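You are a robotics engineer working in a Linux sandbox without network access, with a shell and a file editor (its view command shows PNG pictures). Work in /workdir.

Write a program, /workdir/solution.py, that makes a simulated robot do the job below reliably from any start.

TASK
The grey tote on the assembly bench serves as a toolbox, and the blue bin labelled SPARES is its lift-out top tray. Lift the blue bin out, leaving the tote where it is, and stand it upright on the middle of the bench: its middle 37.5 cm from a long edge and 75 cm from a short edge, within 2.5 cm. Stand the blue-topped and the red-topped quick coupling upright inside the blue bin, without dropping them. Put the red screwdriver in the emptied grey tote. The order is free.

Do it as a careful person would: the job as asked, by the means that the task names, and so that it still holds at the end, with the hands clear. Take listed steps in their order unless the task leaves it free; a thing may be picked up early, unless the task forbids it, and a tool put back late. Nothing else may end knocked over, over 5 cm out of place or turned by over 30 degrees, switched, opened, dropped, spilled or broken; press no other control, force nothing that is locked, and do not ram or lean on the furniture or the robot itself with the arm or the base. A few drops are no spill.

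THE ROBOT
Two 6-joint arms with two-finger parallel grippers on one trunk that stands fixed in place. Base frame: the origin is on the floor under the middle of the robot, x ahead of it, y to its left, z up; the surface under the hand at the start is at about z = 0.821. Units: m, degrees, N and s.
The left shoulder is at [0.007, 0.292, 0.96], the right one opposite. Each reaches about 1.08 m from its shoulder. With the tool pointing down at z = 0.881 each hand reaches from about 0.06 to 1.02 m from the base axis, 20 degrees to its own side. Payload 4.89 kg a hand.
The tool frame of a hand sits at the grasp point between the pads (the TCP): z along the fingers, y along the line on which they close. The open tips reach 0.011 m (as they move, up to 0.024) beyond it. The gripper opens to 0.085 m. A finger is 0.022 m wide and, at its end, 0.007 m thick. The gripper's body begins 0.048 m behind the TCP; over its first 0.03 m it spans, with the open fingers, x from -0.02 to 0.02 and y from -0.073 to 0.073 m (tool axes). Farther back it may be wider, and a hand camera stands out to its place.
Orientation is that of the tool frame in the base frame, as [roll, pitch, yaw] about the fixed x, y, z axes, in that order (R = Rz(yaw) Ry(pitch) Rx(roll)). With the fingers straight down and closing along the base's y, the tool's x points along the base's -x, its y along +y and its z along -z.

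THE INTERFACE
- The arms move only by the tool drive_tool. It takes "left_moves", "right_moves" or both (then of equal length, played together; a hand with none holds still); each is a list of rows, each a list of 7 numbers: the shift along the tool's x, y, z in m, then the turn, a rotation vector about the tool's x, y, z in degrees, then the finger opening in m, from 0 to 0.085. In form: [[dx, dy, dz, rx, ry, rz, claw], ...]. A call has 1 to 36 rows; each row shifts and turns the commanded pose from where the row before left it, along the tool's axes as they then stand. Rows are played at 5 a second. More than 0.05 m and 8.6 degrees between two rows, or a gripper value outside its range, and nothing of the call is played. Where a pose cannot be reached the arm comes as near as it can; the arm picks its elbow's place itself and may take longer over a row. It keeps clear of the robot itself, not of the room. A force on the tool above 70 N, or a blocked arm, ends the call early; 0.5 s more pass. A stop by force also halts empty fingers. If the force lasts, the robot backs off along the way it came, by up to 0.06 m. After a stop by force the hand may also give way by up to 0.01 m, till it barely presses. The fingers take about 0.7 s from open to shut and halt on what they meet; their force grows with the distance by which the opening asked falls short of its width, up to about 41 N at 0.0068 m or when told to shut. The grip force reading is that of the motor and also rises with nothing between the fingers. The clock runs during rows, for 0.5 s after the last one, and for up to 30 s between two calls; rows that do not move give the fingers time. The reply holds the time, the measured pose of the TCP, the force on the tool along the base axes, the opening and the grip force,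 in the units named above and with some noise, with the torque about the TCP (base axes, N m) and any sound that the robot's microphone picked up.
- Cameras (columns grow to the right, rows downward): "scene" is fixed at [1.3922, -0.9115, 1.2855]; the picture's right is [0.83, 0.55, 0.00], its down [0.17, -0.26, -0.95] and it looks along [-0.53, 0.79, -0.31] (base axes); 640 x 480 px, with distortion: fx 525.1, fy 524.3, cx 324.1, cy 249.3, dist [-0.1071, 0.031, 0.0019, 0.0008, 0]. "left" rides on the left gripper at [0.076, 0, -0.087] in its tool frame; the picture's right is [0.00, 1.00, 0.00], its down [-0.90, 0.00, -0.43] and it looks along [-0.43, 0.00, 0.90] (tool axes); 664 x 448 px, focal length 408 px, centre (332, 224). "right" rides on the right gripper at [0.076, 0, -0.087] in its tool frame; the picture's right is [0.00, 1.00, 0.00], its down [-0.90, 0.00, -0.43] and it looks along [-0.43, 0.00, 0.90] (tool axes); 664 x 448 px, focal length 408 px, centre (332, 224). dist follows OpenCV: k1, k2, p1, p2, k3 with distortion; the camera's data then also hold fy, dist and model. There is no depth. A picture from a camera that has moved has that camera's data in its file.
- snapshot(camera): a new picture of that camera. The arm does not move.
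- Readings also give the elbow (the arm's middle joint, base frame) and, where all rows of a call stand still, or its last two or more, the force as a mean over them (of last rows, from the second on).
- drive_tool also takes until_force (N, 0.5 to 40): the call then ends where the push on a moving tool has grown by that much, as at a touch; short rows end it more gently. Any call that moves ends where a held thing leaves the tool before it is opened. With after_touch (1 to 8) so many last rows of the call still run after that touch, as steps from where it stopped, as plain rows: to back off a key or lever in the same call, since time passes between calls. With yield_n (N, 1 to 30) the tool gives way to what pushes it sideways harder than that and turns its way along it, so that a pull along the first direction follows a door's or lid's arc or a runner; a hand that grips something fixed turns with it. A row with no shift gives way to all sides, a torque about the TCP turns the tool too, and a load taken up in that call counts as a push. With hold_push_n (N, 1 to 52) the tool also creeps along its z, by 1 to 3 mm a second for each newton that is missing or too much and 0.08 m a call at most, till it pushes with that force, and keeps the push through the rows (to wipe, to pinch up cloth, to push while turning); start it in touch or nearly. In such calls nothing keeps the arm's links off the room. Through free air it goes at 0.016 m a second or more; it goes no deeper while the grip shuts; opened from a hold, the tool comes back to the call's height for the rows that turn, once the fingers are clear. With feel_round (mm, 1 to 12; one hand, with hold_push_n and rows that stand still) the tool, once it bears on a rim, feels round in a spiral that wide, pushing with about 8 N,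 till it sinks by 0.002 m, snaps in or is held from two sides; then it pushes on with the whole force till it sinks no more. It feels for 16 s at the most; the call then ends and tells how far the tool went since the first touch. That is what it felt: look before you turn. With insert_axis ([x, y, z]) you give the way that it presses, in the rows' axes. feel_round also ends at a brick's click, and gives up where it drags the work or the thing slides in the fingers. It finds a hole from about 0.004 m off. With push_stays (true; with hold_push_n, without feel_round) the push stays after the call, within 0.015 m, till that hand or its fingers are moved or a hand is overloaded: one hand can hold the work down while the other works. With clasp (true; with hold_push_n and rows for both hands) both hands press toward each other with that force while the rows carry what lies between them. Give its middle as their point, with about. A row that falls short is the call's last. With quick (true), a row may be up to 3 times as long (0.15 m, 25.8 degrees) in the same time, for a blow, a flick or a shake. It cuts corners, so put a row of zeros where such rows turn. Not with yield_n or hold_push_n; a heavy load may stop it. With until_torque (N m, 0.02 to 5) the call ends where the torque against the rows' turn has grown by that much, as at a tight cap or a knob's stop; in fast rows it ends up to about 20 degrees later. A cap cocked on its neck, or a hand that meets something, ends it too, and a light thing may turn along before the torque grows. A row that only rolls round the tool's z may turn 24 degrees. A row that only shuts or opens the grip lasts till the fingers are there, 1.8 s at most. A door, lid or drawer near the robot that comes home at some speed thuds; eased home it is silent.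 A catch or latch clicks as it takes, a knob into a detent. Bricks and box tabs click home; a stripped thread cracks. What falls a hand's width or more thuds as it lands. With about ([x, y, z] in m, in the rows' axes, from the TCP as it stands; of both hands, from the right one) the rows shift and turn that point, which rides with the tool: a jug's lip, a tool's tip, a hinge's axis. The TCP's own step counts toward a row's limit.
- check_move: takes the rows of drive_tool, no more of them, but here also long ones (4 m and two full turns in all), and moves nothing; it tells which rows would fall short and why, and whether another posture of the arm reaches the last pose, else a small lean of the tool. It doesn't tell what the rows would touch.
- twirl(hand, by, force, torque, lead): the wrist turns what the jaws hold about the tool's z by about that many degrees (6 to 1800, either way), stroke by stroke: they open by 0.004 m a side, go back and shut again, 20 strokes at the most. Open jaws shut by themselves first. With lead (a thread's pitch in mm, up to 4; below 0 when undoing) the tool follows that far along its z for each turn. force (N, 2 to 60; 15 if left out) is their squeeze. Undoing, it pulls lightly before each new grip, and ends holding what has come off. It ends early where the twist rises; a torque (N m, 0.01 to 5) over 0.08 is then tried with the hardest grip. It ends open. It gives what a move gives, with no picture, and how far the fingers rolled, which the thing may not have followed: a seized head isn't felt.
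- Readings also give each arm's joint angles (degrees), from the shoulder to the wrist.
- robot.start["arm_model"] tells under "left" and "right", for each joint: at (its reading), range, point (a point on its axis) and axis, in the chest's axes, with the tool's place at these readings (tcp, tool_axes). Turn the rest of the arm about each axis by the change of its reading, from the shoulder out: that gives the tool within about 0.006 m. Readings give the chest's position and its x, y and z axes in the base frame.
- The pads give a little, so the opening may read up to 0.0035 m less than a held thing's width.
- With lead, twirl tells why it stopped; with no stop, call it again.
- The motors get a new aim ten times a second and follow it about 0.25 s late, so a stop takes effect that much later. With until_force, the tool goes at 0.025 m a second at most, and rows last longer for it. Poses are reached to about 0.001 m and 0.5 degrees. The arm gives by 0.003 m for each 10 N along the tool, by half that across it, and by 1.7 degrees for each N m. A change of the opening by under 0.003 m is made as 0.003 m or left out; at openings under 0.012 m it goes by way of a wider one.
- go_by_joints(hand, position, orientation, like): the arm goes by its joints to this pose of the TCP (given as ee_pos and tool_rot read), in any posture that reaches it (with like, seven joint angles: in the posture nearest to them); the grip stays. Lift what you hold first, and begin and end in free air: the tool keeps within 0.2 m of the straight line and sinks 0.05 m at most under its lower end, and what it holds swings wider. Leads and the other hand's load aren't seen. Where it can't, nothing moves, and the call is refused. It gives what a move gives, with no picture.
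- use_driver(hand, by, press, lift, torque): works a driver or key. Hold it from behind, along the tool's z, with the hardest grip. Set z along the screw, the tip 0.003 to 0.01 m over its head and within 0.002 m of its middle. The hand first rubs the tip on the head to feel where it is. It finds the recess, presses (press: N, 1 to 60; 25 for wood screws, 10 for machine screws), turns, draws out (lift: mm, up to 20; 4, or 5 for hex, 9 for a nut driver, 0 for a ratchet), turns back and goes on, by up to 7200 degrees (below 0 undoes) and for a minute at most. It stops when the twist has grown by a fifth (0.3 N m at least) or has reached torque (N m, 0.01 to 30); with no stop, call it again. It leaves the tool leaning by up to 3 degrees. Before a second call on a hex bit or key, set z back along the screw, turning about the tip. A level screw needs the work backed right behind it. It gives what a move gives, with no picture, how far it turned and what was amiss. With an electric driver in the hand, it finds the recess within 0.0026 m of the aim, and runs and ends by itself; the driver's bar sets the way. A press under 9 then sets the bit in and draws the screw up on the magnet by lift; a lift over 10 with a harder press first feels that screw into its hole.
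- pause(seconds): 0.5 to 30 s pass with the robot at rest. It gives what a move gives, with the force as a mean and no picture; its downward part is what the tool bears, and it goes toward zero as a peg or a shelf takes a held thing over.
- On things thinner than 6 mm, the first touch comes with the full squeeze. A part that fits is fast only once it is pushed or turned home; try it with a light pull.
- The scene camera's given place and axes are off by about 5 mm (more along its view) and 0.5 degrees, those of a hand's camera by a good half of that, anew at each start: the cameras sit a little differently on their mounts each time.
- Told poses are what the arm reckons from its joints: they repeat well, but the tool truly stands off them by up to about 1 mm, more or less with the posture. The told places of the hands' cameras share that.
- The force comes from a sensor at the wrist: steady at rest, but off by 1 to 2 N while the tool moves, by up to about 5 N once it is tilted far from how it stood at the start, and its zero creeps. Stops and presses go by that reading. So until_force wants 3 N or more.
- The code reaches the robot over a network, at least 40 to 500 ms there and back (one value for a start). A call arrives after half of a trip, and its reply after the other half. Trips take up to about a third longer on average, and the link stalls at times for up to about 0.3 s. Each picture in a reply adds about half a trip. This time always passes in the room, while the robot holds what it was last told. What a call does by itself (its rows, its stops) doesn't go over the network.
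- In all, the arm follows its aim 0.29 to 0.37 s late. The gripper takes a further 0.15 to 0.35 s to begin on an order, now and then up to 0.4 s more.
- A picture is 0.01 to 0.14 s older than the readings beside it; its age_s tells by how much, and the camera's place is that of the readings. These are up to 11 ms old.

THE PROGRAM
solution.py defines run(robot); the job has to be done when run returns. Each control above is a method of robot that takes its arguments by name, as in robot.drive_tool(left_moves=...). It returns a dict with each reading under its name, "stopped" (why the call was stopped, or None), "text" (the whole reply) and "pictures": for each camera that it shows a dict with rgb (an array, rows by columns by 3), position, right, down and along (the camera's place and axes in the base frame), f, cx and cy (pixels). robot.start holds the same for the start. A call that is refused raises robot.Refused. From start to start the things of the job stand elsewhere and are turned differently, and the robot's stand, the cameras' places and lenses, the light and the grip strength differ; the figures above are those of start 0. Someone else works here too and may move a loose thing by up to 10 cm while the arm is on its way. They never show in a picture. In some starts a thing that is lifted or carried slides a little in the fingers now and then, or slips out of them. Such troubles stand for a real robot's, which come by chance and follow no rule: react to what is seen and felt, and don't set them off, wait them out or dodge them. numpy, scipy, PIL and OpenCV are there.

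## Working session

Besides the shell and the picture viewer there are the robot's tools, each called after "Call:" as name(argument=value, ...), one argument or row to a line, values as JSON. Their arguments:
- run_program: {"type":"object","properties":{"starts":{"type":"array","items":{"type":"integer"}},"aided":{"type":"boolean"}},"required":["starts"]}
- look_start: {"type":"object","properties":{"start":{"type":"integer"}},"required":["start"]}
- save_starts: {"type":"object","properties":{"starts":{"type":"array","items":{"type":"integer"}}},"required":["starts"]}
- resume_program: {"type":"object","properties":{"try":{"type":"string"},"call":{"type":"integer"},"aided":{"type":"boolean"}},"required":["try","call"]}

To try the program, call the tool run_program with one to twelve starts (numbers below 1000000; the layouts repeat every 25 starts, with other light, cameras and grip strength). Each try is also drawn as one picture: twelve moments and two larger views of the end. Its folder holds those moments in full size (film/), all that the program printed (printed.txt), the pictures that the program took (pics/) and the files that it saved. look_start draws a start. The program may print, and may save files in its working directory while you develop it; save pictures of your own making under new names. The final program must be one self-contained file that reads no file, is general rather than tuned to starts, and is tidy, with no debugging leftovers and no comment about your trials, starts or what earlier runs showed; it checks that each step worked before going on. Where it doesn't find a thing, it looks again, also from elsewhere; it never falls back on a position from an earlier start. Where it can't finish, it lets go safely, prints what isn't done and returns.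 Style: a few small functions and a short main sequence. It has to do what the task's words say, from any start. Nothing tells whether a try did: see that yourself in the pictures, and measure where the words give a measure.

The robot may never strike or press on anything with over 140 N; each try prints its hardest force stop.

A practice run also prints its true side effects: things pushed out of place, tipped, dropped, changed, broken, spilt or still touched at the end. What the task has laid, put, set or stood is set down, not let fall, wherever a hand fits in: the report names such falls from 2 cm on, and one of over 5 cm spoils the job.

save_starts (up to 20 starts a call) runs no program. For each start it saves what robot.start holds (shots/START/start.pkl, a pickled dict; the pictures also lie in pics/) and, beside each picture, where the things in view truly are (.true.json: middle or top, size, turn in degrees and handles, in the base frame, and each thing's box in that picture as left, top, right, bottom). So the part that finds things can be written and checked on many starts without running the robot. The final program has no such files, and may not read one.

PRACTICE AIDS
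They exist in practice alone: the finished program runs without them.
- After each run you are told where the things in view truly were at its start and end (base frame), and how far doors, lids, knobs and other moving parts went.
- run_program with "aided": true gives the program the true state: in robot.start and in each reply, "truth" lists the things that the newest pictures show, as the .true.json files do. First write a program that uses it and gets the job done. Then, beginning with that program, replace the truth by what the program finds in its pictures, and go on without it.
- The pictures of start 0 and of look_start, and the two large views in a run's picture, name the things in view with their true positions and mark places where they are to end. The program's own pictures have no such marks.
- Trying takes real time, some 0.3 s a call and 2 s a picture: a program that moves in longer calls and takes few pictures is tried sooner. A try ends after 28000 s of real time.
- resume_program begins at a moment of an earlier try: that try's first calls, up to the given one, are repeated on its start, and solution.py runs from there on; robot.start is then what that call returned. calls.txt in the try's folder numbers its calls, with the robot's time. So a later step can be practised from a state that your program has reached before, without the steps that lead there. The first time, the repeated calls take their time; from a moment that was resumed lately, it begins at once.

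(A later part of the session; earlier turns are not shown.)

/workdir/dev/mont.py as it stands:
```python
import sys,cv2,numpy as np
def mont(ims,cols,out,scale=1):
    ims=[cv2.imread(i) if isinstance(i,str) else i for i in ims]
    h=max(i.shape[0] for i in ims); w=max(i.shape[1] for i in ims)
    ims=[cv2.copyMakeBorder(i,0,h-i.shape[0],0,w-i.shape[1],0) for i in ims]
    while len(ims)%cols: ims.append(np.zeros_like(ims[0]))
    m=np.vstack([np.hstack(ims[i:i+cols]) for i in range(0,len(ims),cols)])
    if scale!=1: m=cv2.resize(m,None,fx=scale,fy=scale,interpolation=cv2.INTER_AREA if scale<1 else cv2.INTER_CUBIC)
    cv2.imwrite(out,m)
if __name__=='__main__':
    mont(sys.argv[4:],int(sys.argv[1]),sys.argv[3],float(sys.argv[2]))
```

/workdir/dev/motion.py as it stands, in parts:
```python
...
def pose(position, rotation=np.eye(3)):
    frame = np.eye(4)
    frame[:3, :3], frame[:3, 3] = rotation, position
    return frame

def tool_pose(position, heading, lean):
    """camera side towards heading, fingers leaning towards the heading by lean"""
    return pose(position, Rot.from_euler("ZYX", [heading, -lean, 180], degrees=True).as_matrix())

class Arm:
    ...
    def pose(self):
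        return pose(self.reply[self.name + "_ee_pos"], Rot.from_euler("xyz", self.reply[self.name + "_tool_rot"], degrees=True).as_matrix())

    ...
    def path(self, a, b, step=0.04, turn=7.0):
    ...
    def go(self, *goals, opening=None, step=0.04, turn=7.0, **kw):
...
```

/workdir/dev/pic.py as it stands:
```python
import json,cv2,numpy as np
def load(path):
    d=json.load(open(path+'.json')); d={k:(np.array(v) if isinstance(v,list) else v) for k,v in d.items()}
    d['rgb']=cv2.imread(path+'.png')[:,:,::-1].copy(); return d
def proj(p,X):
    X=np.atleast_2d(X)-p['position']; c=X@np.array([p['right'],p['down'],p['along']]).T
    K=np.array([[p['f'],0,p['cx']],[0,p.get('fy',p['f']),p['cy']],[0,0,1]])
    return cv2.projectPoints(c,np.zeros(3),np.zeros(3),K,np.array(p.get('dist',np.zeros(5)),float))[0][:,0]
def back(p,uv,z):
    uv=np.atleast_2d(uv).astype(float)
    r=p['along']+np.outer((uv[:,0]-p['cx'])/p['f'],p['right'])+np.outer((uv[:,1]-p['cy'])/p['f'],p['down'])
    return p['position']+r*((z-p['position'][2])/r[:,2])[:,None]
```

Call:
run_program(
  starts=[1,3,4,5,8,11,12,14],
  aided=true,
)

```text
start 1: the program crashed; ended at 17 s after 9 calls; force stops 0; side effects: none; picture: runs/004_start1/film.png
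truly, at the start (base frame, m): picking bin middle [0.884, -0.291, 0.882], turned 0.0 degrees; left assembly bench top [0.975, 0.0, 0.822], turned 0.0 degrees; quick coupling middle [0.786, 0.371, 0.853], turned -72.0 degrees; spares bin in trolley slot 12 top [0.884, -0.292, 0.828], turned 0.0 degrees; quick coupling middle [0.802, 0.055, 0.853], turned -156.0 degrees; insulated screwdriver middle [0.736, 0.072, 0.836], turned -96.0 degrees; kit 4417 bin top [0.884, -0.296, 0.825], turned 0.0 degrees
truly, at the end (base frame, m): picking bin middle [0.884, -0.291, 0.882], turned 0.0 degrees; left assembly bench top [0.975, 0.0, 0.822], turned 0.0 degrees; quick coupling middle [0.786, 0.371, 0.853], turned -72.0 degrees; spares bin in trolley slot 12 top [0.884, -0.292, 0.828], turned 0.0 degrees; quick coupling middle [0.802, 0.055, 0.853], turned -156.0 degrees; insulated screwdriver middle [0.736, 0.072, 0.836], turned -96.0 degrees; kit 4417 bin top [0.884, -0.296, 0.825], turned 0.0 degrees; mat wipe middle [0.982, 0.403, 0.823], its own corners [[0.897, 0.287, 0.823], [1.092, 0.316, 0.823], [1.064, 0.512, 0.823], [0.869, 0.484, 0.823]], 100% lying open
Traceback (most recent call last):
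  File "solution.py", line 102, in run
    go(L, tool_pose([c[0] - back, c[1], 0.99], az, 30))
    ~~^^^^^^^^^^^^^^^^^^^^^^^^^^^^^^^^^^^^^^^^^^^^^^^^^
  File "solution.py", line 87, in go
    if "centre" in t: seen[(t["name"], tuple(t["size"]), tuple(t["centre"]))] = t
                                             ~^^^^^^^^
KeyError: 'size'

start 3: the program crashed; ended at 23 s after 9 calls; force stops 0; side effects: none; picture: runs/004_start3/film.png
truly, at the start (base frame, m): picking bin middle [0.875, -0.326, 0.882], turned 0.0 degrees; left assembly bench top [0.925, 0.0, 0.822], turned 0.0 degrees; quick coupling middle [0.744, 0.192, 0.853], turned -153.0 degrees; spares bin in trolley slot 12 top [0.875, -0.327, 0.828], turned 0.0 degrees; quick coupling middle [0.802, -0.001, 0.853], turned 150.0 degrees; insulated screwdriver middle [0.653, -0.175, 0.836], turned -88.0 degrees
truly, at the end (base frame, m): picking bin middle [0.875, -0.326, 0.882], turned 0.0 degrees; quick coupling middle [0.744, 0.192, 0.853], turned -153.0 degrees; spares bin in trolley slot 12 top [0.875, -0.327, 0.828], turned 0.0 degrees; quick coupling middle [0.802, -0.001, 0.853], turned 150.0 degrees; insulated screwdriver middle [0.653, -0.175, 0.836], turned -88.0 degrees; mat wipe middle [0.932, 0.403, 0.823], its own corners [[0.847, 0.287, 0.823], [1.042, 0.316, 0.823], [1.014, 0.512, 0.823], [0.819, 0.484, 0.823]], 100% lying open
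Traceback (most recent call last):
  File "solution.py", line 102, in run
    go(L, tool_pose([c[0] - back, c[1], 0.99], az, 30))
    ~~^^^^^^^^^^^^^^^^^^^^^^^^^^^^^^^^^^^^^^^^^^^^^^^^^
  File "solution.py", line 87, in go
    if "centre" in t: seen[(t["name"], tuple(t["size"]), tuple(t["centre"]))] = t
                                             ~^^^^^^^^
KeyError: 'size'

start 4: the program crashed; ended at 19 s after 9 calls; force stops 0; side effects: none; picture: runs/004_start4/film.png
truly, at the start (base frame, m): picking bin middle [0.931, -0.241, 0.882], turned 0.0 degrees; left assembly bench top [0.925, 0.05, 0.822], turned 0.0 degrees; quick coupling middle [0.734, 0.326, 0.853], turned 38.0 degrees; spares bin in trolley slot 12 top [0.931, -0.242, 0.828], turned 0.0 degrees; quick coupling middle [1.032, 0.303, 0.853], turned -163.0 degrees; insulated screwdriver middle [0.678, -0.104, 0.836], turned 91.0 degrees; kit 4417 bin top [0.931, -0.246, 0.825], turned 0.0 degrees; picking bin middle [0.931, -0.245, 0.867], turned 0.0 degrees
truly, at the end (base frame, m): picking bin middle [0.931, -0.241, 0.882], turned 0.0 degrees; left assembly bench top [0.925, 0.05, 0.822], turned 0.0 degrees; quick coupling middle [0.734, 0.326, 0.853], turned 38.0 degrees; spares bin in trolley slot 12 top [0.931, -0.242, 0.828], turned 0.0 degrees; quick coupling middle [1.032, 0.303, 0.853], turned -163.0 degrees; insulated screwdriver middle [0.678, -0.104, 0.836], turned 91.0 degrees; kit 4417 bin top [0.931, -0.246, 0.825], turned 0.0 degrees; mat wipe middle [0.932, 0.453, 0.823], its own corners [[0.847, 0.337, 0.823], [1.042, 0.366, 0.823], [1.014, 0.562, 0.823], [0.819, 0.534, 0.823]], 100% lying open
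Traceback (most recent call last):
  File "solution.py", line 102, in run
    go(L, tool_pose([c[0] - back, c[1], 0.99], az, 30))
    ~~^^^^^^^^^^^^^^^^^^^^^^^^^^^^^^^^^^^^^^^^^^^^^^^^^
  File "solution.py", line 87, in go
    if "centre" in t: seen[(t["name"], tuple(t["size"]), tuple(t["centre"]))] = t
                                             ~^^^^^^^^
KeyError: 'size'

start 5: the program crashed; ended at 18 s after 9 calls; force stops 0; side effects: none; picture: runs/004_start5/film.png
truly, at the start (base frame, m): picking bin middle [0.875, -0.22, 0.882], turned 0.0 degrees; left assembly bench top [0.925, 0.1, 0.822], turned 0.0 degrees; quick coupling middle [0.663, 0.262, 0.853], turned -65.0 degrees; spares bin in trolley slot 12 top [0.875, -0.221, 0.828], turned 0.0 degrees; quick coupling middle [0.786, 0.144, 0.853], turned 43.0 degrees; insulated screwdriver middle [0.708, -0.01, 0.836], turned -19.0 degrees; kit 4417 bin top [0.875, -0.225, 0.825], turned 0.0 degrees
truly, at the end (base frame, m): picking bin middle [0.875, -0.22, 0.882], turned 0.0 degrees; left assembly bench top [0.925, 0.1, 0.822], turned 0.0 degrees; quick coupling middle [0.663, 0.262, 0.853], turned -65.0 degrees; spares bin in trolley slot 12 top [0.875, -0.221, 0.828], turned 0.0 degrees; quick coupling middle [0.786, 0.144, 0.853], turned 43.0 degrees; insulated screwdriver middle [0.708, -0.01, 0.836], turned -19.0 degrees; kit 4417 bin top [0.875, -0.225, 0.825], turned 0.0 degrees; mat wipe middle [0.932, 0.503, 0.823], its own corners [[0.847, 0.387, 0.823], [1.042, 0.416, 0.823], [1.014, 0.612, 0.823], [0.819, 0.584, 0.823]], 100% lying open
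Traceback (most recent call last):
  File "solution.py", line 102, in run
    go(L, tool_pose([c[0] - back, c[1], 0.99], az, 30))
    ~~^^^^^^^^^^^^^^^^^^^^^^^^^^^^^^^^^^^^^^^^^^^^^^^^^
  File "solution.py", line 87, in go
    if "centre" in t: seen[(t["name"], tuple(t["size"]), tuple(t["centre"]))] = t
                                             ~^^^^^^^^
KeyError: 'size'

start 8: the program crashed; ended at 21 s after 9 calls; force stops 0; side effects: none; picture: runs/004_start8/film.png
truly, at the start (base frame, m): picking bin middle [0.826, -0.191, 0.882], turned 0.0 degrees; left assembly bench top [0.925, 0.1, 0.822], turned 0.0 degrees; quick coupling middle [0.718, 0.34, 0.853], turned 97.0 degrees; quick coupling middle [0.66, 0.504, 0.853], turned -79.0 degrees; insulated screwdriver middle [0.708, 0.089, 0.836], turned -110.0 degrees
truly, at the end (base frame, m): picking bin middle [0.826, -0.191, 0.882], turned 0.0 degrees; quick coupling middle [0.718, 0.34, 0.853], turned 97.0 degrees; quick coupling middle [0.66, 0.504, 0.853], turned -79.0 degrees; insulated screwdriver middle [0.708, 0.089, 0.836], turned -110.0 degrees; mat wipe middle [0.932, 0.503, 0.823], its own corners [[0.847, 0.387, 0.823], [1.042, 0.416, 0.823], [1.014, 0.612, 0.823], [0.819, 0.584, 0.823]], 100% lying open
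Traceback (most recent call last):
  File "solution.py", line 102, in run
    go(L, tool_pose([c[0] - back, c[1], 0.99], az, 30))
    ~~^^^^^^^^^^^^^^^^^^^^^^^^^^^^^^^^^^^^^^^^^^^^^^^^^
  File "solution.py", line 87, in go
    if "centre" in t: seen[(t["name"], tuple(t["size"]), tuple(t["centre"]))] = t
                                             ~^^^^^^^^
KeyError: 'size'

start 11: the program crashed; ended at 20 s after 9 calls; force stops 0; side effects: none; picture: runs/004_start11/film.png
truly, at the start (base frame, m): picking bin middle [0.88, -0.241, 0.882], turned 0.0 degrees; left assembly bench top [0.975, 0.05, 0.822], turned 0.0 degrees; quick coupling middle [0.787, 0.424, 0.853], turned 19.0 degrees; spares bin in trolley slot 12 top [0.88, -0.242, 0.828], turned 0.0 degrees; quick coupling middle [0.85, 0.237, 0.853], turned 46.0 degrees; insulated screwdriver middle [0.71, 0.023, 0.836], turned -121.0 degrees; kit 4417 bin top [0.88, -0.246, 0.825], turned 0.0 degrees
truly, at the end (base frame, m): picking bin middle [0.88, -0.241, 0.882], turned 0.0 degrees; left assembly bench top [0.975, 0.05, 0.822], turned 0.0 degrees; quick coupling middle [0.787, 0.424, 0.853], turned 19.0 degrees; spares bin in trolley slot 12 top [0.88, -0.242, 0.828], turned 0.0 degrees; quick coupling middle [0.85, 0.237, 0.853], turned 46.0 degrees; insulated screwdriver middle [0.71, 0.023, 0.836], turned -121.0 degrees; kit 4417 bin top [0.88, -0.246, 0.825], turned 0.0 degrees; mat wipe middle [0.982, 0.453, 0.823], its own corners [[0.897, 0.337, 0.823], [1.092, 0.366, 0.823], [1.064, 0.562, 0.823], [0.869, 0.534, 0.823]], 100% lying open
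Traceback (most recent call last):
  File "solution.py", line 102, in run
    go(L, tool_pose([c[0] - back, c[1], 0.99], az, 30))
    ~~^^^^^^^^^^^^^^^^^^^^^^^^^^^^^^^^^^^^^^^^^^^^^^^^^
  File "solution.py", line 87, in go
    if "centre" in t: seen[(t["name"], tuple(t["size"]), tuple(t["centre"]))] = t
                                             ~^^^^^^^^
KeyError: 'size'

start 12: the program crashed; ended at 20 s after 9 calls; force stops 0; side effects: none; picture: runs/004_start12/film.png
truly, at the start (base frame, m): picking bin middle [0.875, -0.31, 0.882], turned 0.0 degrees; left assembly bench top [0.925, 0.05, 0.822], turned 0.0 degrees; quick coupling middle [0.93, 0.242, 0.853], turned -179.0 degrees; spares bin in trolley slot 12 top [0.875, -0.311, 0.828], turned 0.0 degrees; quick coupling middle [0.796, 0.158, 0.853], turned 44.0 degrees; insulated screwdriver middle [0.591, 0.064, 0.834], turned 108.0 degrees; kit 4417 bin top [0.875, -0.315, 0.825], turned 0.0 degrees; picking bin middle [0.875, -0.314, 0.867], turned 0.0 degrees
truly, at the end (base frame, m): picking bin middle [0.875, -0.31, 0.882], turned 0.0 degrees; left assembly bench top [0.925, 0.05, 0.822], turned 0.0 degrees; quick coupling middle [0.93, 0.242, 0.853], turned -179.0 degrees; spares bin in trolley slot 12 top [0.875, -0.311, 0.828], turned 0.0 degrees; quick coupling middle [0.796, 0.158, 0.853], turned 44.0 degrees; insulated screwdriver middle [0.591, 0.064, 0.834], turned 108.0 degrees; kit 4417 bin top [0.875, -0.315, 0.825], turned 0.0 degrees; mat wipe middle [0.932, 0.453, 0.823], its own corners [[0.847, 0.337, 0.823], [1.042, 0.366, 0.823], [1.014, 0.562, 0.823], [0.819, 0.534, 0.823]], 100% lying open
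Traceback (most recent call last):
  File "solution.py", line 102, in run
    go(L, tool_pose([c[0] - back, c[1], 0.99], az, 30))
    ~~^^^^^^^^^^^^^^^^^^^^^^^^^^^^^^^^^^^^^^^^^^^^^^^^^
  File "solution.py", line 87, in go
    if "centre" in t: seen[(t["name"], tuple(t["size"]), tuple(t["centre"]))] = t
                                             ~^^^^^^^^
KeyError: 'size'

start 14: the program crashed; ended at 17 s after 9 calls; force stops 0; side effects: none; picture: runs/004_start14/film.png
truly, at the start (base frame, m): picking bin middle [0.903, -0.291, 0.882], turned 0.0 degrees; left assembly bench top [0.925, 0.0, 0.822], turned 0.0 degrees; quick coupling middle [0.802, 0.083, 0.853], turned 155.0 degrees; spares bin in trolley slot 12 top [0.903, -0.292, 0.828], turned 0.0 degrees; quick coupling middle [1.077, 0.135, 0.853], turned -92.0 degrees; insulated screwdriver middle [0.722, -0.08, 0.836], turned -31.0 degrees; kit 4417 bin top [0.903, -0.296, 0.825], turned 0.0 degrees
truly, at the end (base frame, m): picking bin middle [0.903, -0.291, 0.882], turned 0.0 degrees; left assembly bench top [0.925, 0.0, 0.822], turned 0.0 degrees; quick coupling middle [0.802, 0.083, 0.853], turned 155.0 degrees; spares bin in trolley slot 12 top [0.903, -0.292, 0.828], turned 0.0 degrees; quick coupling middle [1.077, 0.135, 0.853], turned -92.0 degrees; insulated screwdriver middle [0.722, -0.08, 0.836], turned -31.0 degrees; kit 4417 bin top [0.903, -0.296, 0.825], turned 0.0 degrees; mat wipe middle [0.932, 0.403, 0.823], its own corners [[0.847, 0.287, 0.823], [1.042, 0.316, 0.823], [1.014, 0.512, 0.823], [0.819, 0.484, 0.823]], 100% lying open; picking bin middle [0.903, -0.295, 0.867], turned 0.0 degrees
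Traceback (most recent call last):
  File "solution.py", line 102, in run
    go(L, tool_pose([c[0] - back, c[1], 0.99], az, 30))
    ~~^^^^^^^^^^^^^^^^^^^^^^^^^^^^^^^^^^^^^^^^^^^^^^^^^
  File "solution.py", line 87, in go
    if "centre" in t: seen[(t["name"], tuple(t["size"]), tuple(t["centre"]))] = t
                                             ~^^^^^^^^
KeyError: 'size'
```

```bash
cd /workdir; ls runs/004_start1/pics | grep png | tr '\n' ' '; L=""; for s in 3 5 8 11 12 14; do L="$L $(ls runs/004_start$s/pics/*.png | grep -v 000_ | head -4)"; done; python3 dev/mont.py 4 0.6 pics/a.png $L
```

```text
000_left.png 000_right.png 000_scene.png 002_left.png 004_right.png 007_right.png 011_left.png 
```

View /workdir/pics/a.png

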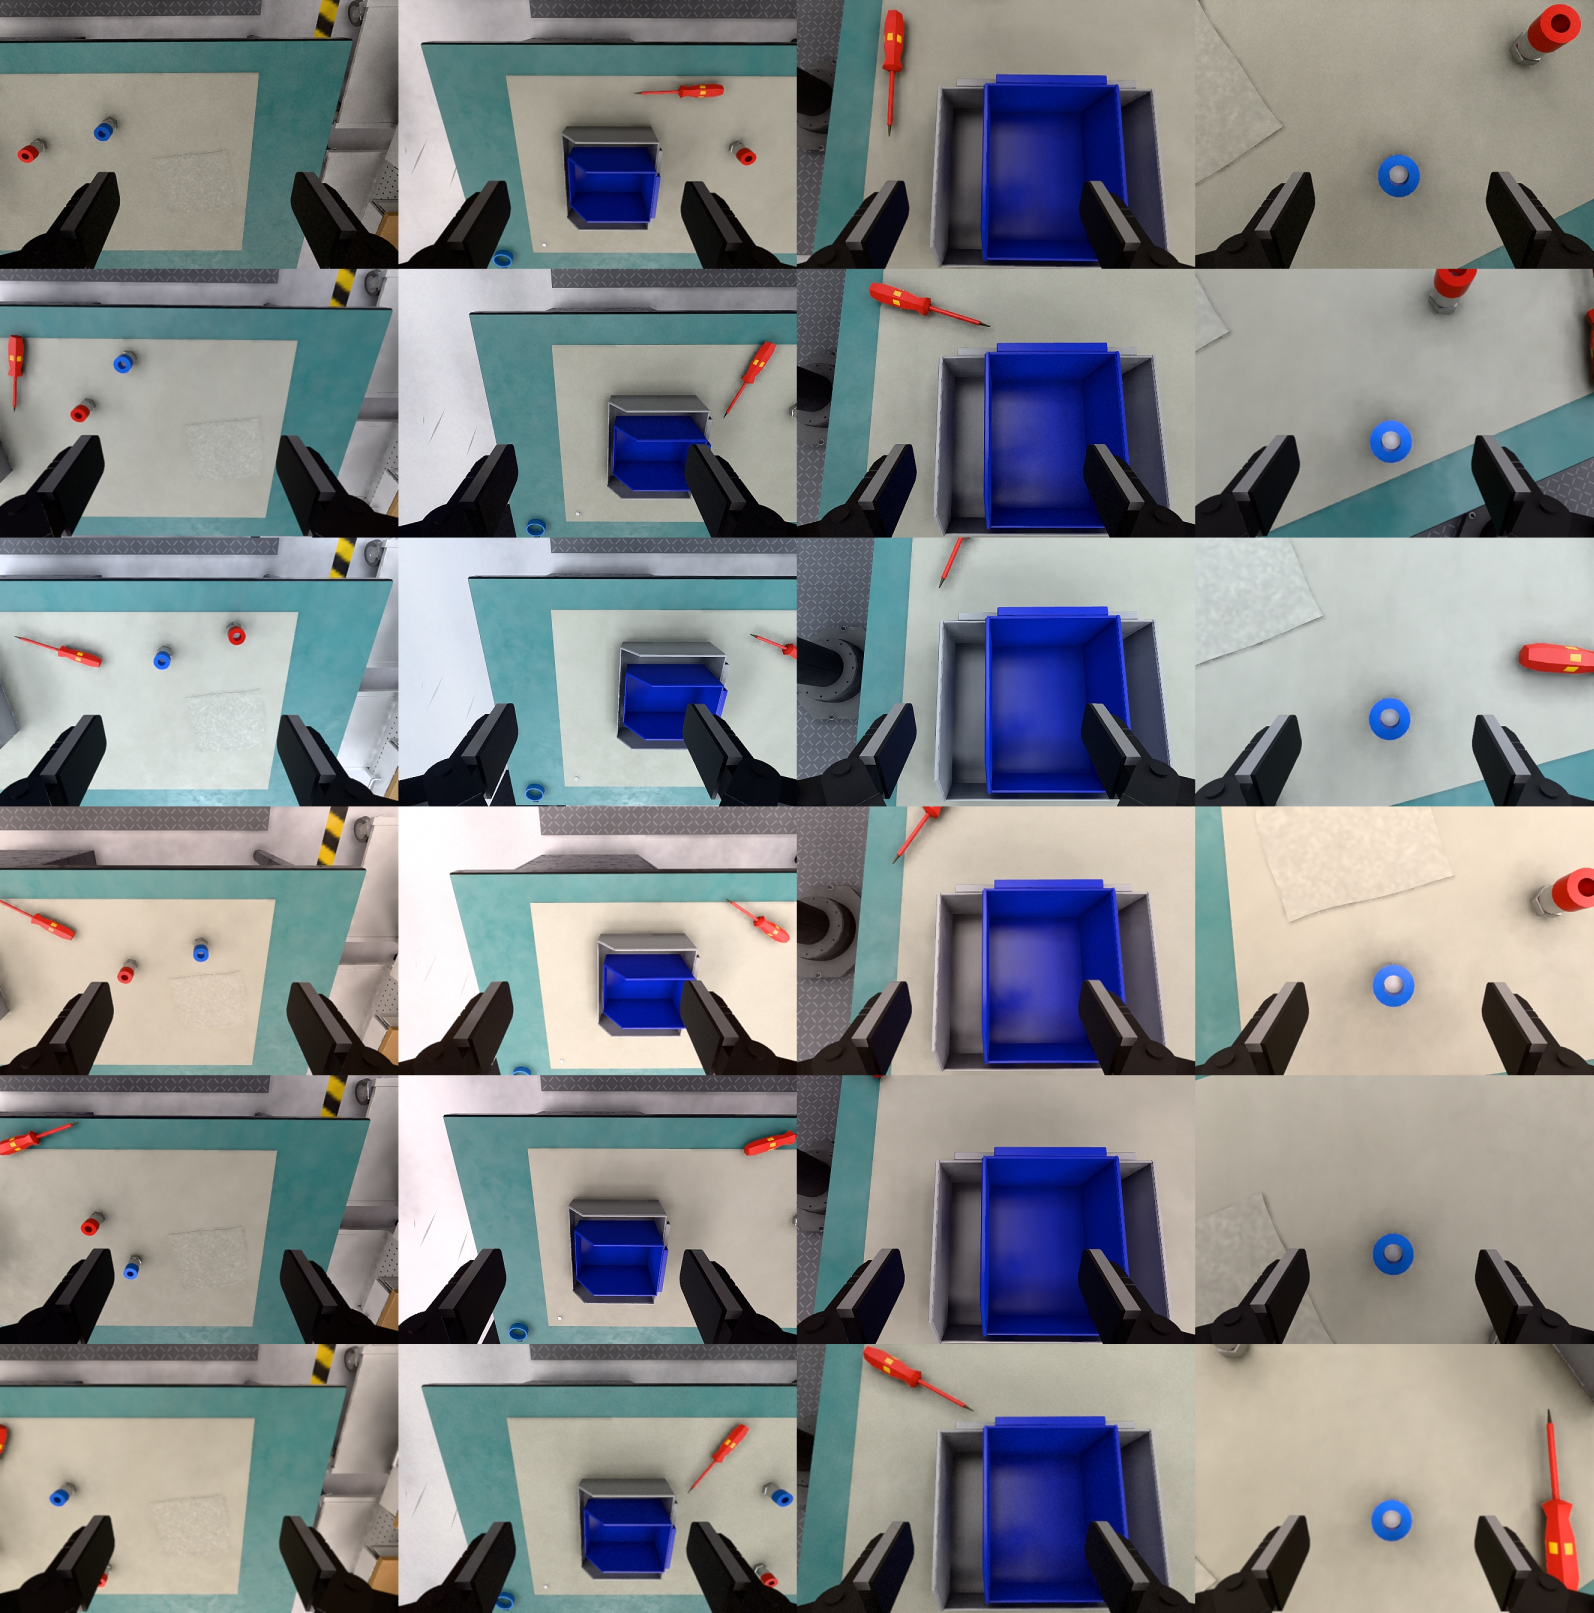

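```bash
cd /workdir; cat > dev/t3.py <<'EOF'
import sys; sys.path.insert(0,'dev')
from pic import *; from mont import mont
ims=[]
for n in('runs/003_start0/pics/022_left','runs/004_start11/pics/007_right'):
  p=load(n)
  cam=dict(position=np.array([.076,0,-.087]),right=np.array([0,1.,0]),down=np.array([-.9025,0,-.4306]),along=np.array([-.4306,0,.9025]),f=p['f'],cx=p['cx'],cy=p['cy'])
  for s,box in((-1,(60,260,230,448)),(1,(440,260,610,448))):
    k=2.6
    im=(255*(p['rgb'][box[1]:box[3],box[0]:box[2],::-1]/255.)**.5).astype(np.uint8); im=cv2.resize(im,None,fx=k,fy=k,interpolation=cv2.INTER_CUBIC)
    q=np.array([(.011,s*.0426,.011),(-.011,s*.0426,.011),(-.011,s*.0426,-.0265),(.011,s*.0426,-.0265)])
    u=(proj(cam,q)-box[:2]+.5)*k
    cv2.polylines(im,[u.astype(np.int32)],True,(0,0,255),1)
    ims.append(im)
mont(ims,4,'pics/a.png')
import glob
for f in sorted(glob.glob('shots/*/pics/000_[lr]*t.json'))[:30]:
    d=json.load(open(f)); print(d['f'],d['cx'],d['cy'],d.get('dist'),end=' | ')
EOF
python3 dev/t3.py
```

```text
408.2 332.0 224.0 None | 408.2 332.0 224.0 None | 408.2 332.0 224.0 None | 408.2 332.0 224.0 None | 408.2 332.0 224.0 None | 408.2 332.0 224.0 None | 408.2 332.0 224.0 None | 408.2 332.0 224.0 None | 408.2 332.0 224.0 None | 408.2 332.0 224.0 None | 408.2 332.0 224.0 None | 408.2 332.0 224.0 None | 408.2 332.0 224.0 None | 408.2 332.0 224.0 None | 408.2 332.0 224.0 None | 408.2 332.0 224.0 None | 408.2 332.0 224.0 None | 408.2 332.0 224.0 None | 408.2 332.0 224.0 None | 408.2 332.0 224.0 None | 408.2 332.0 224.0 None | 408.2 332.0 224.0 None | 408.2 332.0 224.0 None | 408.2 332.0 224.0 None | 408.2 332.0 224.0 None | 408.2 332.0 224.0 None | 408.2 332.0 224.0 None | 408.2 332.0 224.0 None | 408.2 332.0 224.0 None | 408.2 332.0 224.0 None | 
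```

View /workdir/pics/a.png

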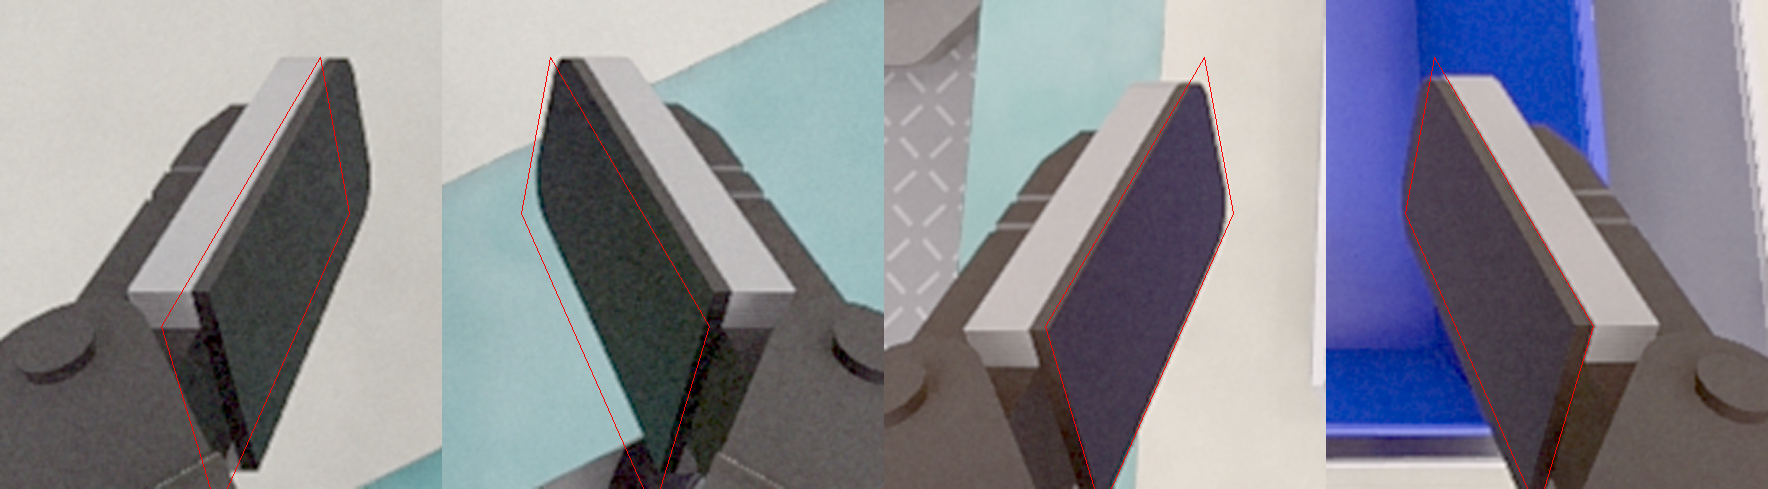

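```bash
cd /workdir; cat > dev/t4.py <<'EOF'
import sys; sys.path.insert(0,'dev')
from pic import *
import glob
def hsv(rgb): 
    return cv2.cvtColor(rgb.astype(np.float32)/255,cv2.COLOR_RGB2HSV)
for s in (1,3,4,5,8,11,12,14):
    fs=sorted(f[:-4] for f in glob.glob(f'runs/004_start{s}/pics/*.png') if '000_' not in f)
    for f in (fs[2],fs[3],fs[0],fs[1]):
        p=load(f); H=hsv(cv2.GaussianBlur(p['rgb'],(0,0),1.0))
        mat=np.median(p['rgb'][(H[...,1]<.25)&(H[...,2]>.4)],axis=0)
        out=f'{s:2d} {f[-9:]:>9} mat {mat.astype(int)}'
        sel=(('blue',195,270,.3),('red',-25,25,.4)) if f in fs[2:] else (('teal',140,200,.15),)
        for name,lo,hi,sm in sel:
            h=(H[...,0]-lo)%360+lo
            m=(h<hi)&(H[...,1]>sm)&(H[...,2]>.2); m=cv2.erode(m.astype(np.uint8),np.ones((5,5)))>0
            if m.sum()>50: out+=f' {name} h{np.percentile(h[m],[1,50,99]).astype(int)} s{(100*np.percentile(H[...,1][m],[1,50])).astype(int)} v{(100*np.percentile(H[...,2][m],[1,50])).astype(int)}'
        print(out)
EOF
python3 dev/t4.py
```

```text
 1 007_right mat [179 182 182] blue h[229 233 237] s[45 82] v[29 60]
 1 /011_left mat [204 206 208] blue h[216 221 227] s[59 78] v[67 94] red h[-2  3  4] s[62 87] v[39 54]
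 1 /002_left mat [198 200 205] teal h[189 191 194] s[34 44] v[61 64]
 1 004_right mat [227 229 230] teal h[188 190 192] s[32 38] v[67 75]
 3 007_right mat [158 153 139] blue h[230 234 243] s[32 88] v[22 41] red h[2 4 8] s[74 83] v[47 76]
 3 /012_left mat [156 151 137] blue h[213 215 223] s[66 92] v[44 67] red h[0 4 9] s[80 90] v[27 73]
 3 /002_left mat [152 147 134] teal h[171 176 179] s[21 35] v[38 43]
 3 005_right mat [169 163 150] teal h[174 177 179] s[20 34] v[40 47]
 4 007_right mat [211 203 182] blue h[229 234 242] s[50 86] v[33 60] red h[2 4 8] s[60 74] v[68 96]
 4 /011_left mat [222 197 168] blue h[212 214 224] s[61 87] v[55 74]
 4 /002_left mat [178 159 144] teal h[146 160 166] s[16 29] v[49 52]
 4 004_right mat [224 216 193] teal h[168 173 175] s[20 29] v[58 64]
 5 007_right mat [167 168 158] blue h[229 234 239] s[48 87] v[25 48] red h[1 3 6] s[67 82] v[47 80]
 5 /011_left mat [166 166 159] blue h[215 217 224] s[67 89] v[63 85] red h[-3  3  9] s[69 92] v[27 53]
 5 /002_left mat [169 169 163] teal h[183 185 188] s[29 42] v[46 49]
 5 004_right mat [172 172 162] teal h[181 182 185] s[27 36] v[45 52]
 8 007_right mat [178 187 183] blue h[224 232 235] s[32 84] v[25 53] red h[0 1 2] s[65 70] v[81 91]
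 8 /012_left mat [197 205 201] blue h[215 217 225] s[66 91] v[57 87] red h[-1  0  4] s[54 62] v[59 96]
 8 /002_left mat [203 211 209] teal h[186 188 192] s[25 42] v[60 67]
 8 005_right mat [202 211 206] teal h[185 187 190] s[24 40] v[56 66]
11 007_right mat [205 193 179] blue h[230 237 246] s[39 77] v[31 55] red h[1 4 7] s[59 82] v[53 87]
11 /012_left mat [233 215 194] blue h[215 218 226] s[57 79] v[68 92] red h[0 2 8] s[57 83] v[43 70]
11 /002_left mat [206 189 177] teal h[167 172 174] s[18 27] v[57 61]
11 005_right mat [247 232 214] teal h[174 177 179] s[19 28] v[63 72]
12 007_right mat [177 167 156] blue h[229 235 249] s[31 87] v[23 46]
12 /011_left mat [170 163 149] blue h[214 214 224] s[76 94] v[40 62]
12 /002_left mat [166 159 147] teal h[177 179 181] s[19 40] v[41 44]
12 004_right mat [192 182 170] teal h[179 182 184] s[18 31] v[40 56]
14 007_right mat [177 173 159] blue h[230 234 241] s[46 88] v[24 46] red h[2 4 8] s[68 78] v[49 83]
14 /011_left mat [197 185 164] blue h[213 215 222] s[68 88] v[61 83] red h[3 4 9] s[69 80] v[56 90]
14 /002_left mat [193 182 164] teal h[164 171 174] s[17 31] v[48 54]
14 004_right mat [185 181 165] teal h[172 176 178] s[18 33] v[49 55]
```

```bash
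cd /workdir; cat > dev/t5.py <<'EOF'
import sys; sys.path.insert(0,'dev')
from pic import *; from mont import mont
# rectified screwdriver and zoomed couplings
p=load('runs/003_start0/pics/024_left'); 
yaw=np.radians(-5); ax=np.array([np.cos(yaw),np.sin(yaw),0]); ay=np.array([-ax[1],ax[0],0])
u,v=np.meshgrid(np.arange(-.12,.12,.0002),np.arange(-.03,.03,.0002))
X=np.array([.732,.073,.836])+u[...,None]*ax+v[...,None]*ay
m=proj(p,X.reshape(-1,3)).reshape(*u.shape,2).astype(np.float32)
im=cv2.remap(p['rgb'][:,:,::-1].copy(),m[...,0],m[...,1],cv2.INTER_LINEAR)
for i in range(0,1200,50): cv2.line(im,(i,0),(i,15 if i%100 else 30),(0,0,0),1); 
for i in range(0,300,50): cv2.line(im,(0,i),(20,i),(0,0,0),1)
a=cv2.resize(cv2.imread('runs/003_start0/pics/027_right.png')[155:215,250:370],None,fx=5,fy=5,interpolation=cv2.INTER_CUBIC)
g=cv2.imread('runs/002_start0/film.png') 
b=cv2.imread('shots/3/pics/000_scene.png'); b=cv2.imread('shots/14/pics/000_scene.png')
c=cv2.imread('runs/003_start0/pics/028_scene.png')
c=cv2.resize((255*(c[60:210,150:450]/255.)**.55).astype(np.uint8),None,fx=2,fy=2,interpolation=cv2.INTER_CUBIC)
d=cv2.imread('shots/6/pics/000_scene.png'); d=cv2.resize((255*(d[0:180,20:320]/255.)**.55).astype(np.uint8),None,fx=2,fy=2,interpolation=cv2.INTER_CUBIC)
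e=cv2.imread('shots/9/pics/000_scene.png'); e=cv2.resize((255*(e[0:180,20:320]/255.)**.55).astype(np.uint8),None,fx=2,fy=2,interpolation=cv2.INTER_CUBIC)
cv2.imwrite('pics/a.png',np.vstack([im[:300,:1200],np.hstack([a,c]),np.hstack([d,e])]))
EOF
python3 dev/t5.py
```

```text
(no output)
```

View /workdir/pics/a.png

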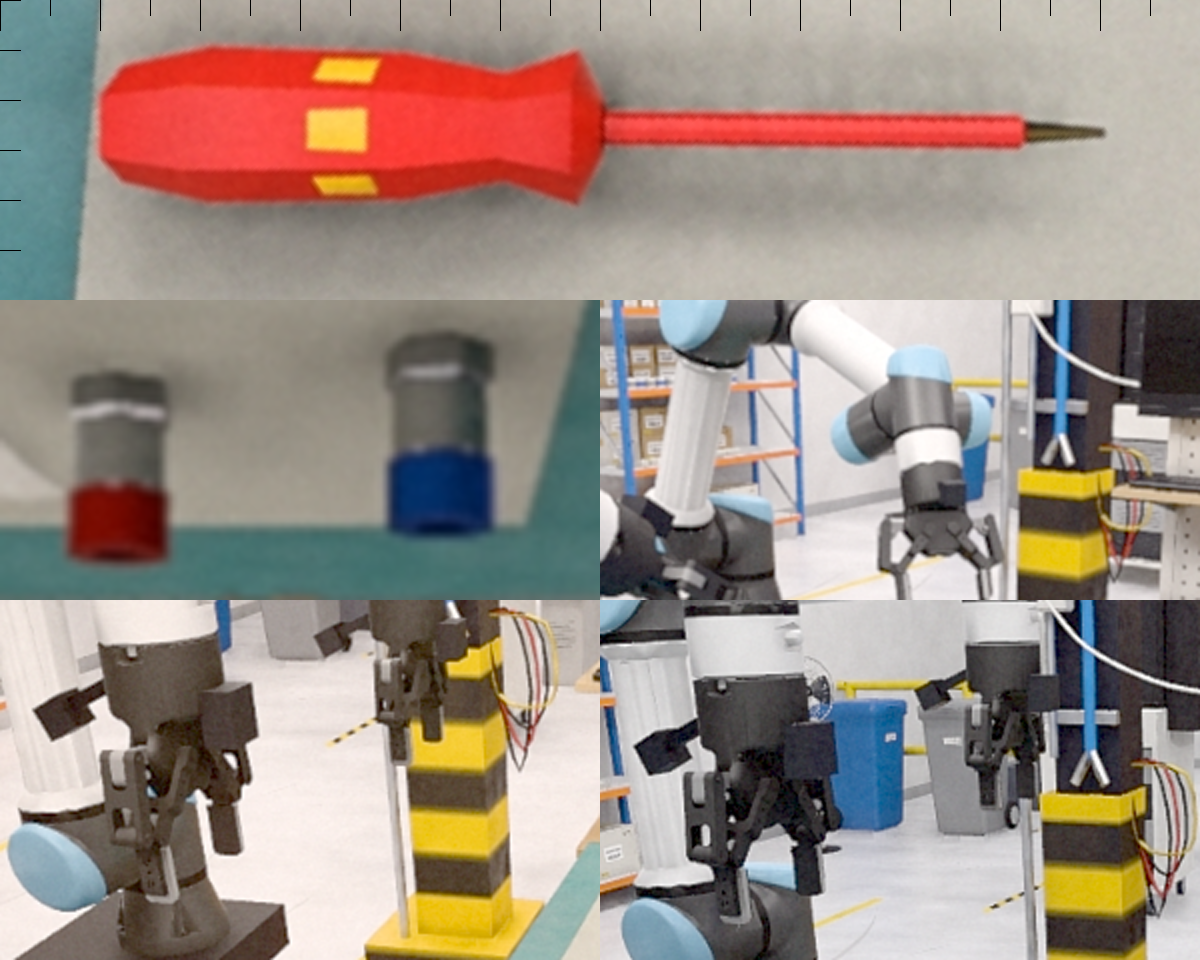

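```bash
cd /workdir; cat > dev/explore3.py <<'EOF'

def run(robot):
    import json
    L, R = Arm(robot, "left"), Arm(robot, "right")
    log = []
    L.go(tool_pose([0.65, 0.12, 1.05], 180, 0), opening=0.05)
    R.go(tool_pose([0.65, -0.12, 1.165], -90, -65))
    robot.snapshot(camera="right"); log.append(L.pose.tolist())
    L.go(tool_pose([0.65, 0.12, 1.05], 90, 0), opening=0.05)
    robot.snapshot(camera="right"); log.append(L.pose.tolist())
    L.go(tool_pose([0.65, 0.12, 1.05], -90, 0), opening=0.05)
    robot.snapshot(camera="right"); log.append(L.pose.tolist())
    json.dump(log, open("log.json", "w"))
EOF
cat dev/motion.py dev/explore3.py > solution.py
```

```text
(no output)
```

Call:
run_program(
  starts=[8],
)

```text
start 8: the program ran to its end; ended at 19 s after 7 calls; force stops 0; side effects: none; picture: runs/005_start8/film.png
truly, at the start (base frame, m): picking bin middle [0.826, -0.191, 0.882], turned 0.0 degrees; left assembly bench top [0.925, 0.1, 0.822], turned 0.0 degrees; quick coupling middle [0.718, 0.34, 0.853], turned 97.0 degrees; quick coupling middle [0.66, 0.504, 0.853], turned -79.0 degrees; insulated screwdriver middle [0.708, 0.089, 0.836], turned -110.0 degrees
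truly, at the end (base frame, m): picking bin middle [0.826, -0.191, 0.882], turned 0.0 degrees; left assembly bench top [0.925, 0.1, 0.822], turned 0.0 degrees; quick coupling middle [0.718, 0.34, 0.853], turned 97.0 degrees; quick coupling middle [0.66, 0.504, 0.853], turned -79.0 degrees; insulated screwdriver middle [0.708, 0.089, 0.836], turned -110.0 degrees; picking bin middle [0.826, -0.195, 0.867], turned 0.0 degrees
```

```bash
cd /workdir; cat > dev/t6.py <<'EOF'
import sys,glob; sys.path.insert(0,'dev')
from pic import *; from mont import mont
d=sorted(glob.glob('runs/*_start8'))[-1]
log=np.array(json.load(open(d+'/log.json')))
fs=sorted(f[:-4] for f in glob.glob(d+'/pics/*right.png') if '000_' not in f)
ims=[]
for f,T,(ax,off) in zip(fs,log,((0,(0,0,0)),(1,(-.06,0,0)),(1,(0,0,0)))):
    p=load(f); s=.0004
    u,v=np.meshgrid(np.arange(-.11,.11,s),np.arange(-.2,.04,s))
    X=T[:3,3]+T[:3,:3]@np.array(off)+u[...,None]*T[:3,ax]+v[...,None]*T[:3,2]
    m=proj(p,X.reshape(-1,3)).reshape(*u.shape,2).astype(np.float32)
    im=cv2.remap((255*(p['rgb'][:,:,::-1]/255.)**.5).astype(np.uint8),m[...,0],m[...,1],cv2.INTER_LINEAR)
    for a in np.arange(-.1,.11,.02):
        for b in np.arange(-.2,.04,.02):
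            cv2.circle(im,(int((a+.11)/s),int((b+.2)/s)),2,(0,0,255) if abs(a)<1e-6 or abs(b)<1e-6 else (0,255,0),-1)
    ims.append(im)
mont(ims,3,'pics/a.png')
EOF
python3 dev/t6.py
```

```text
(no output)
```

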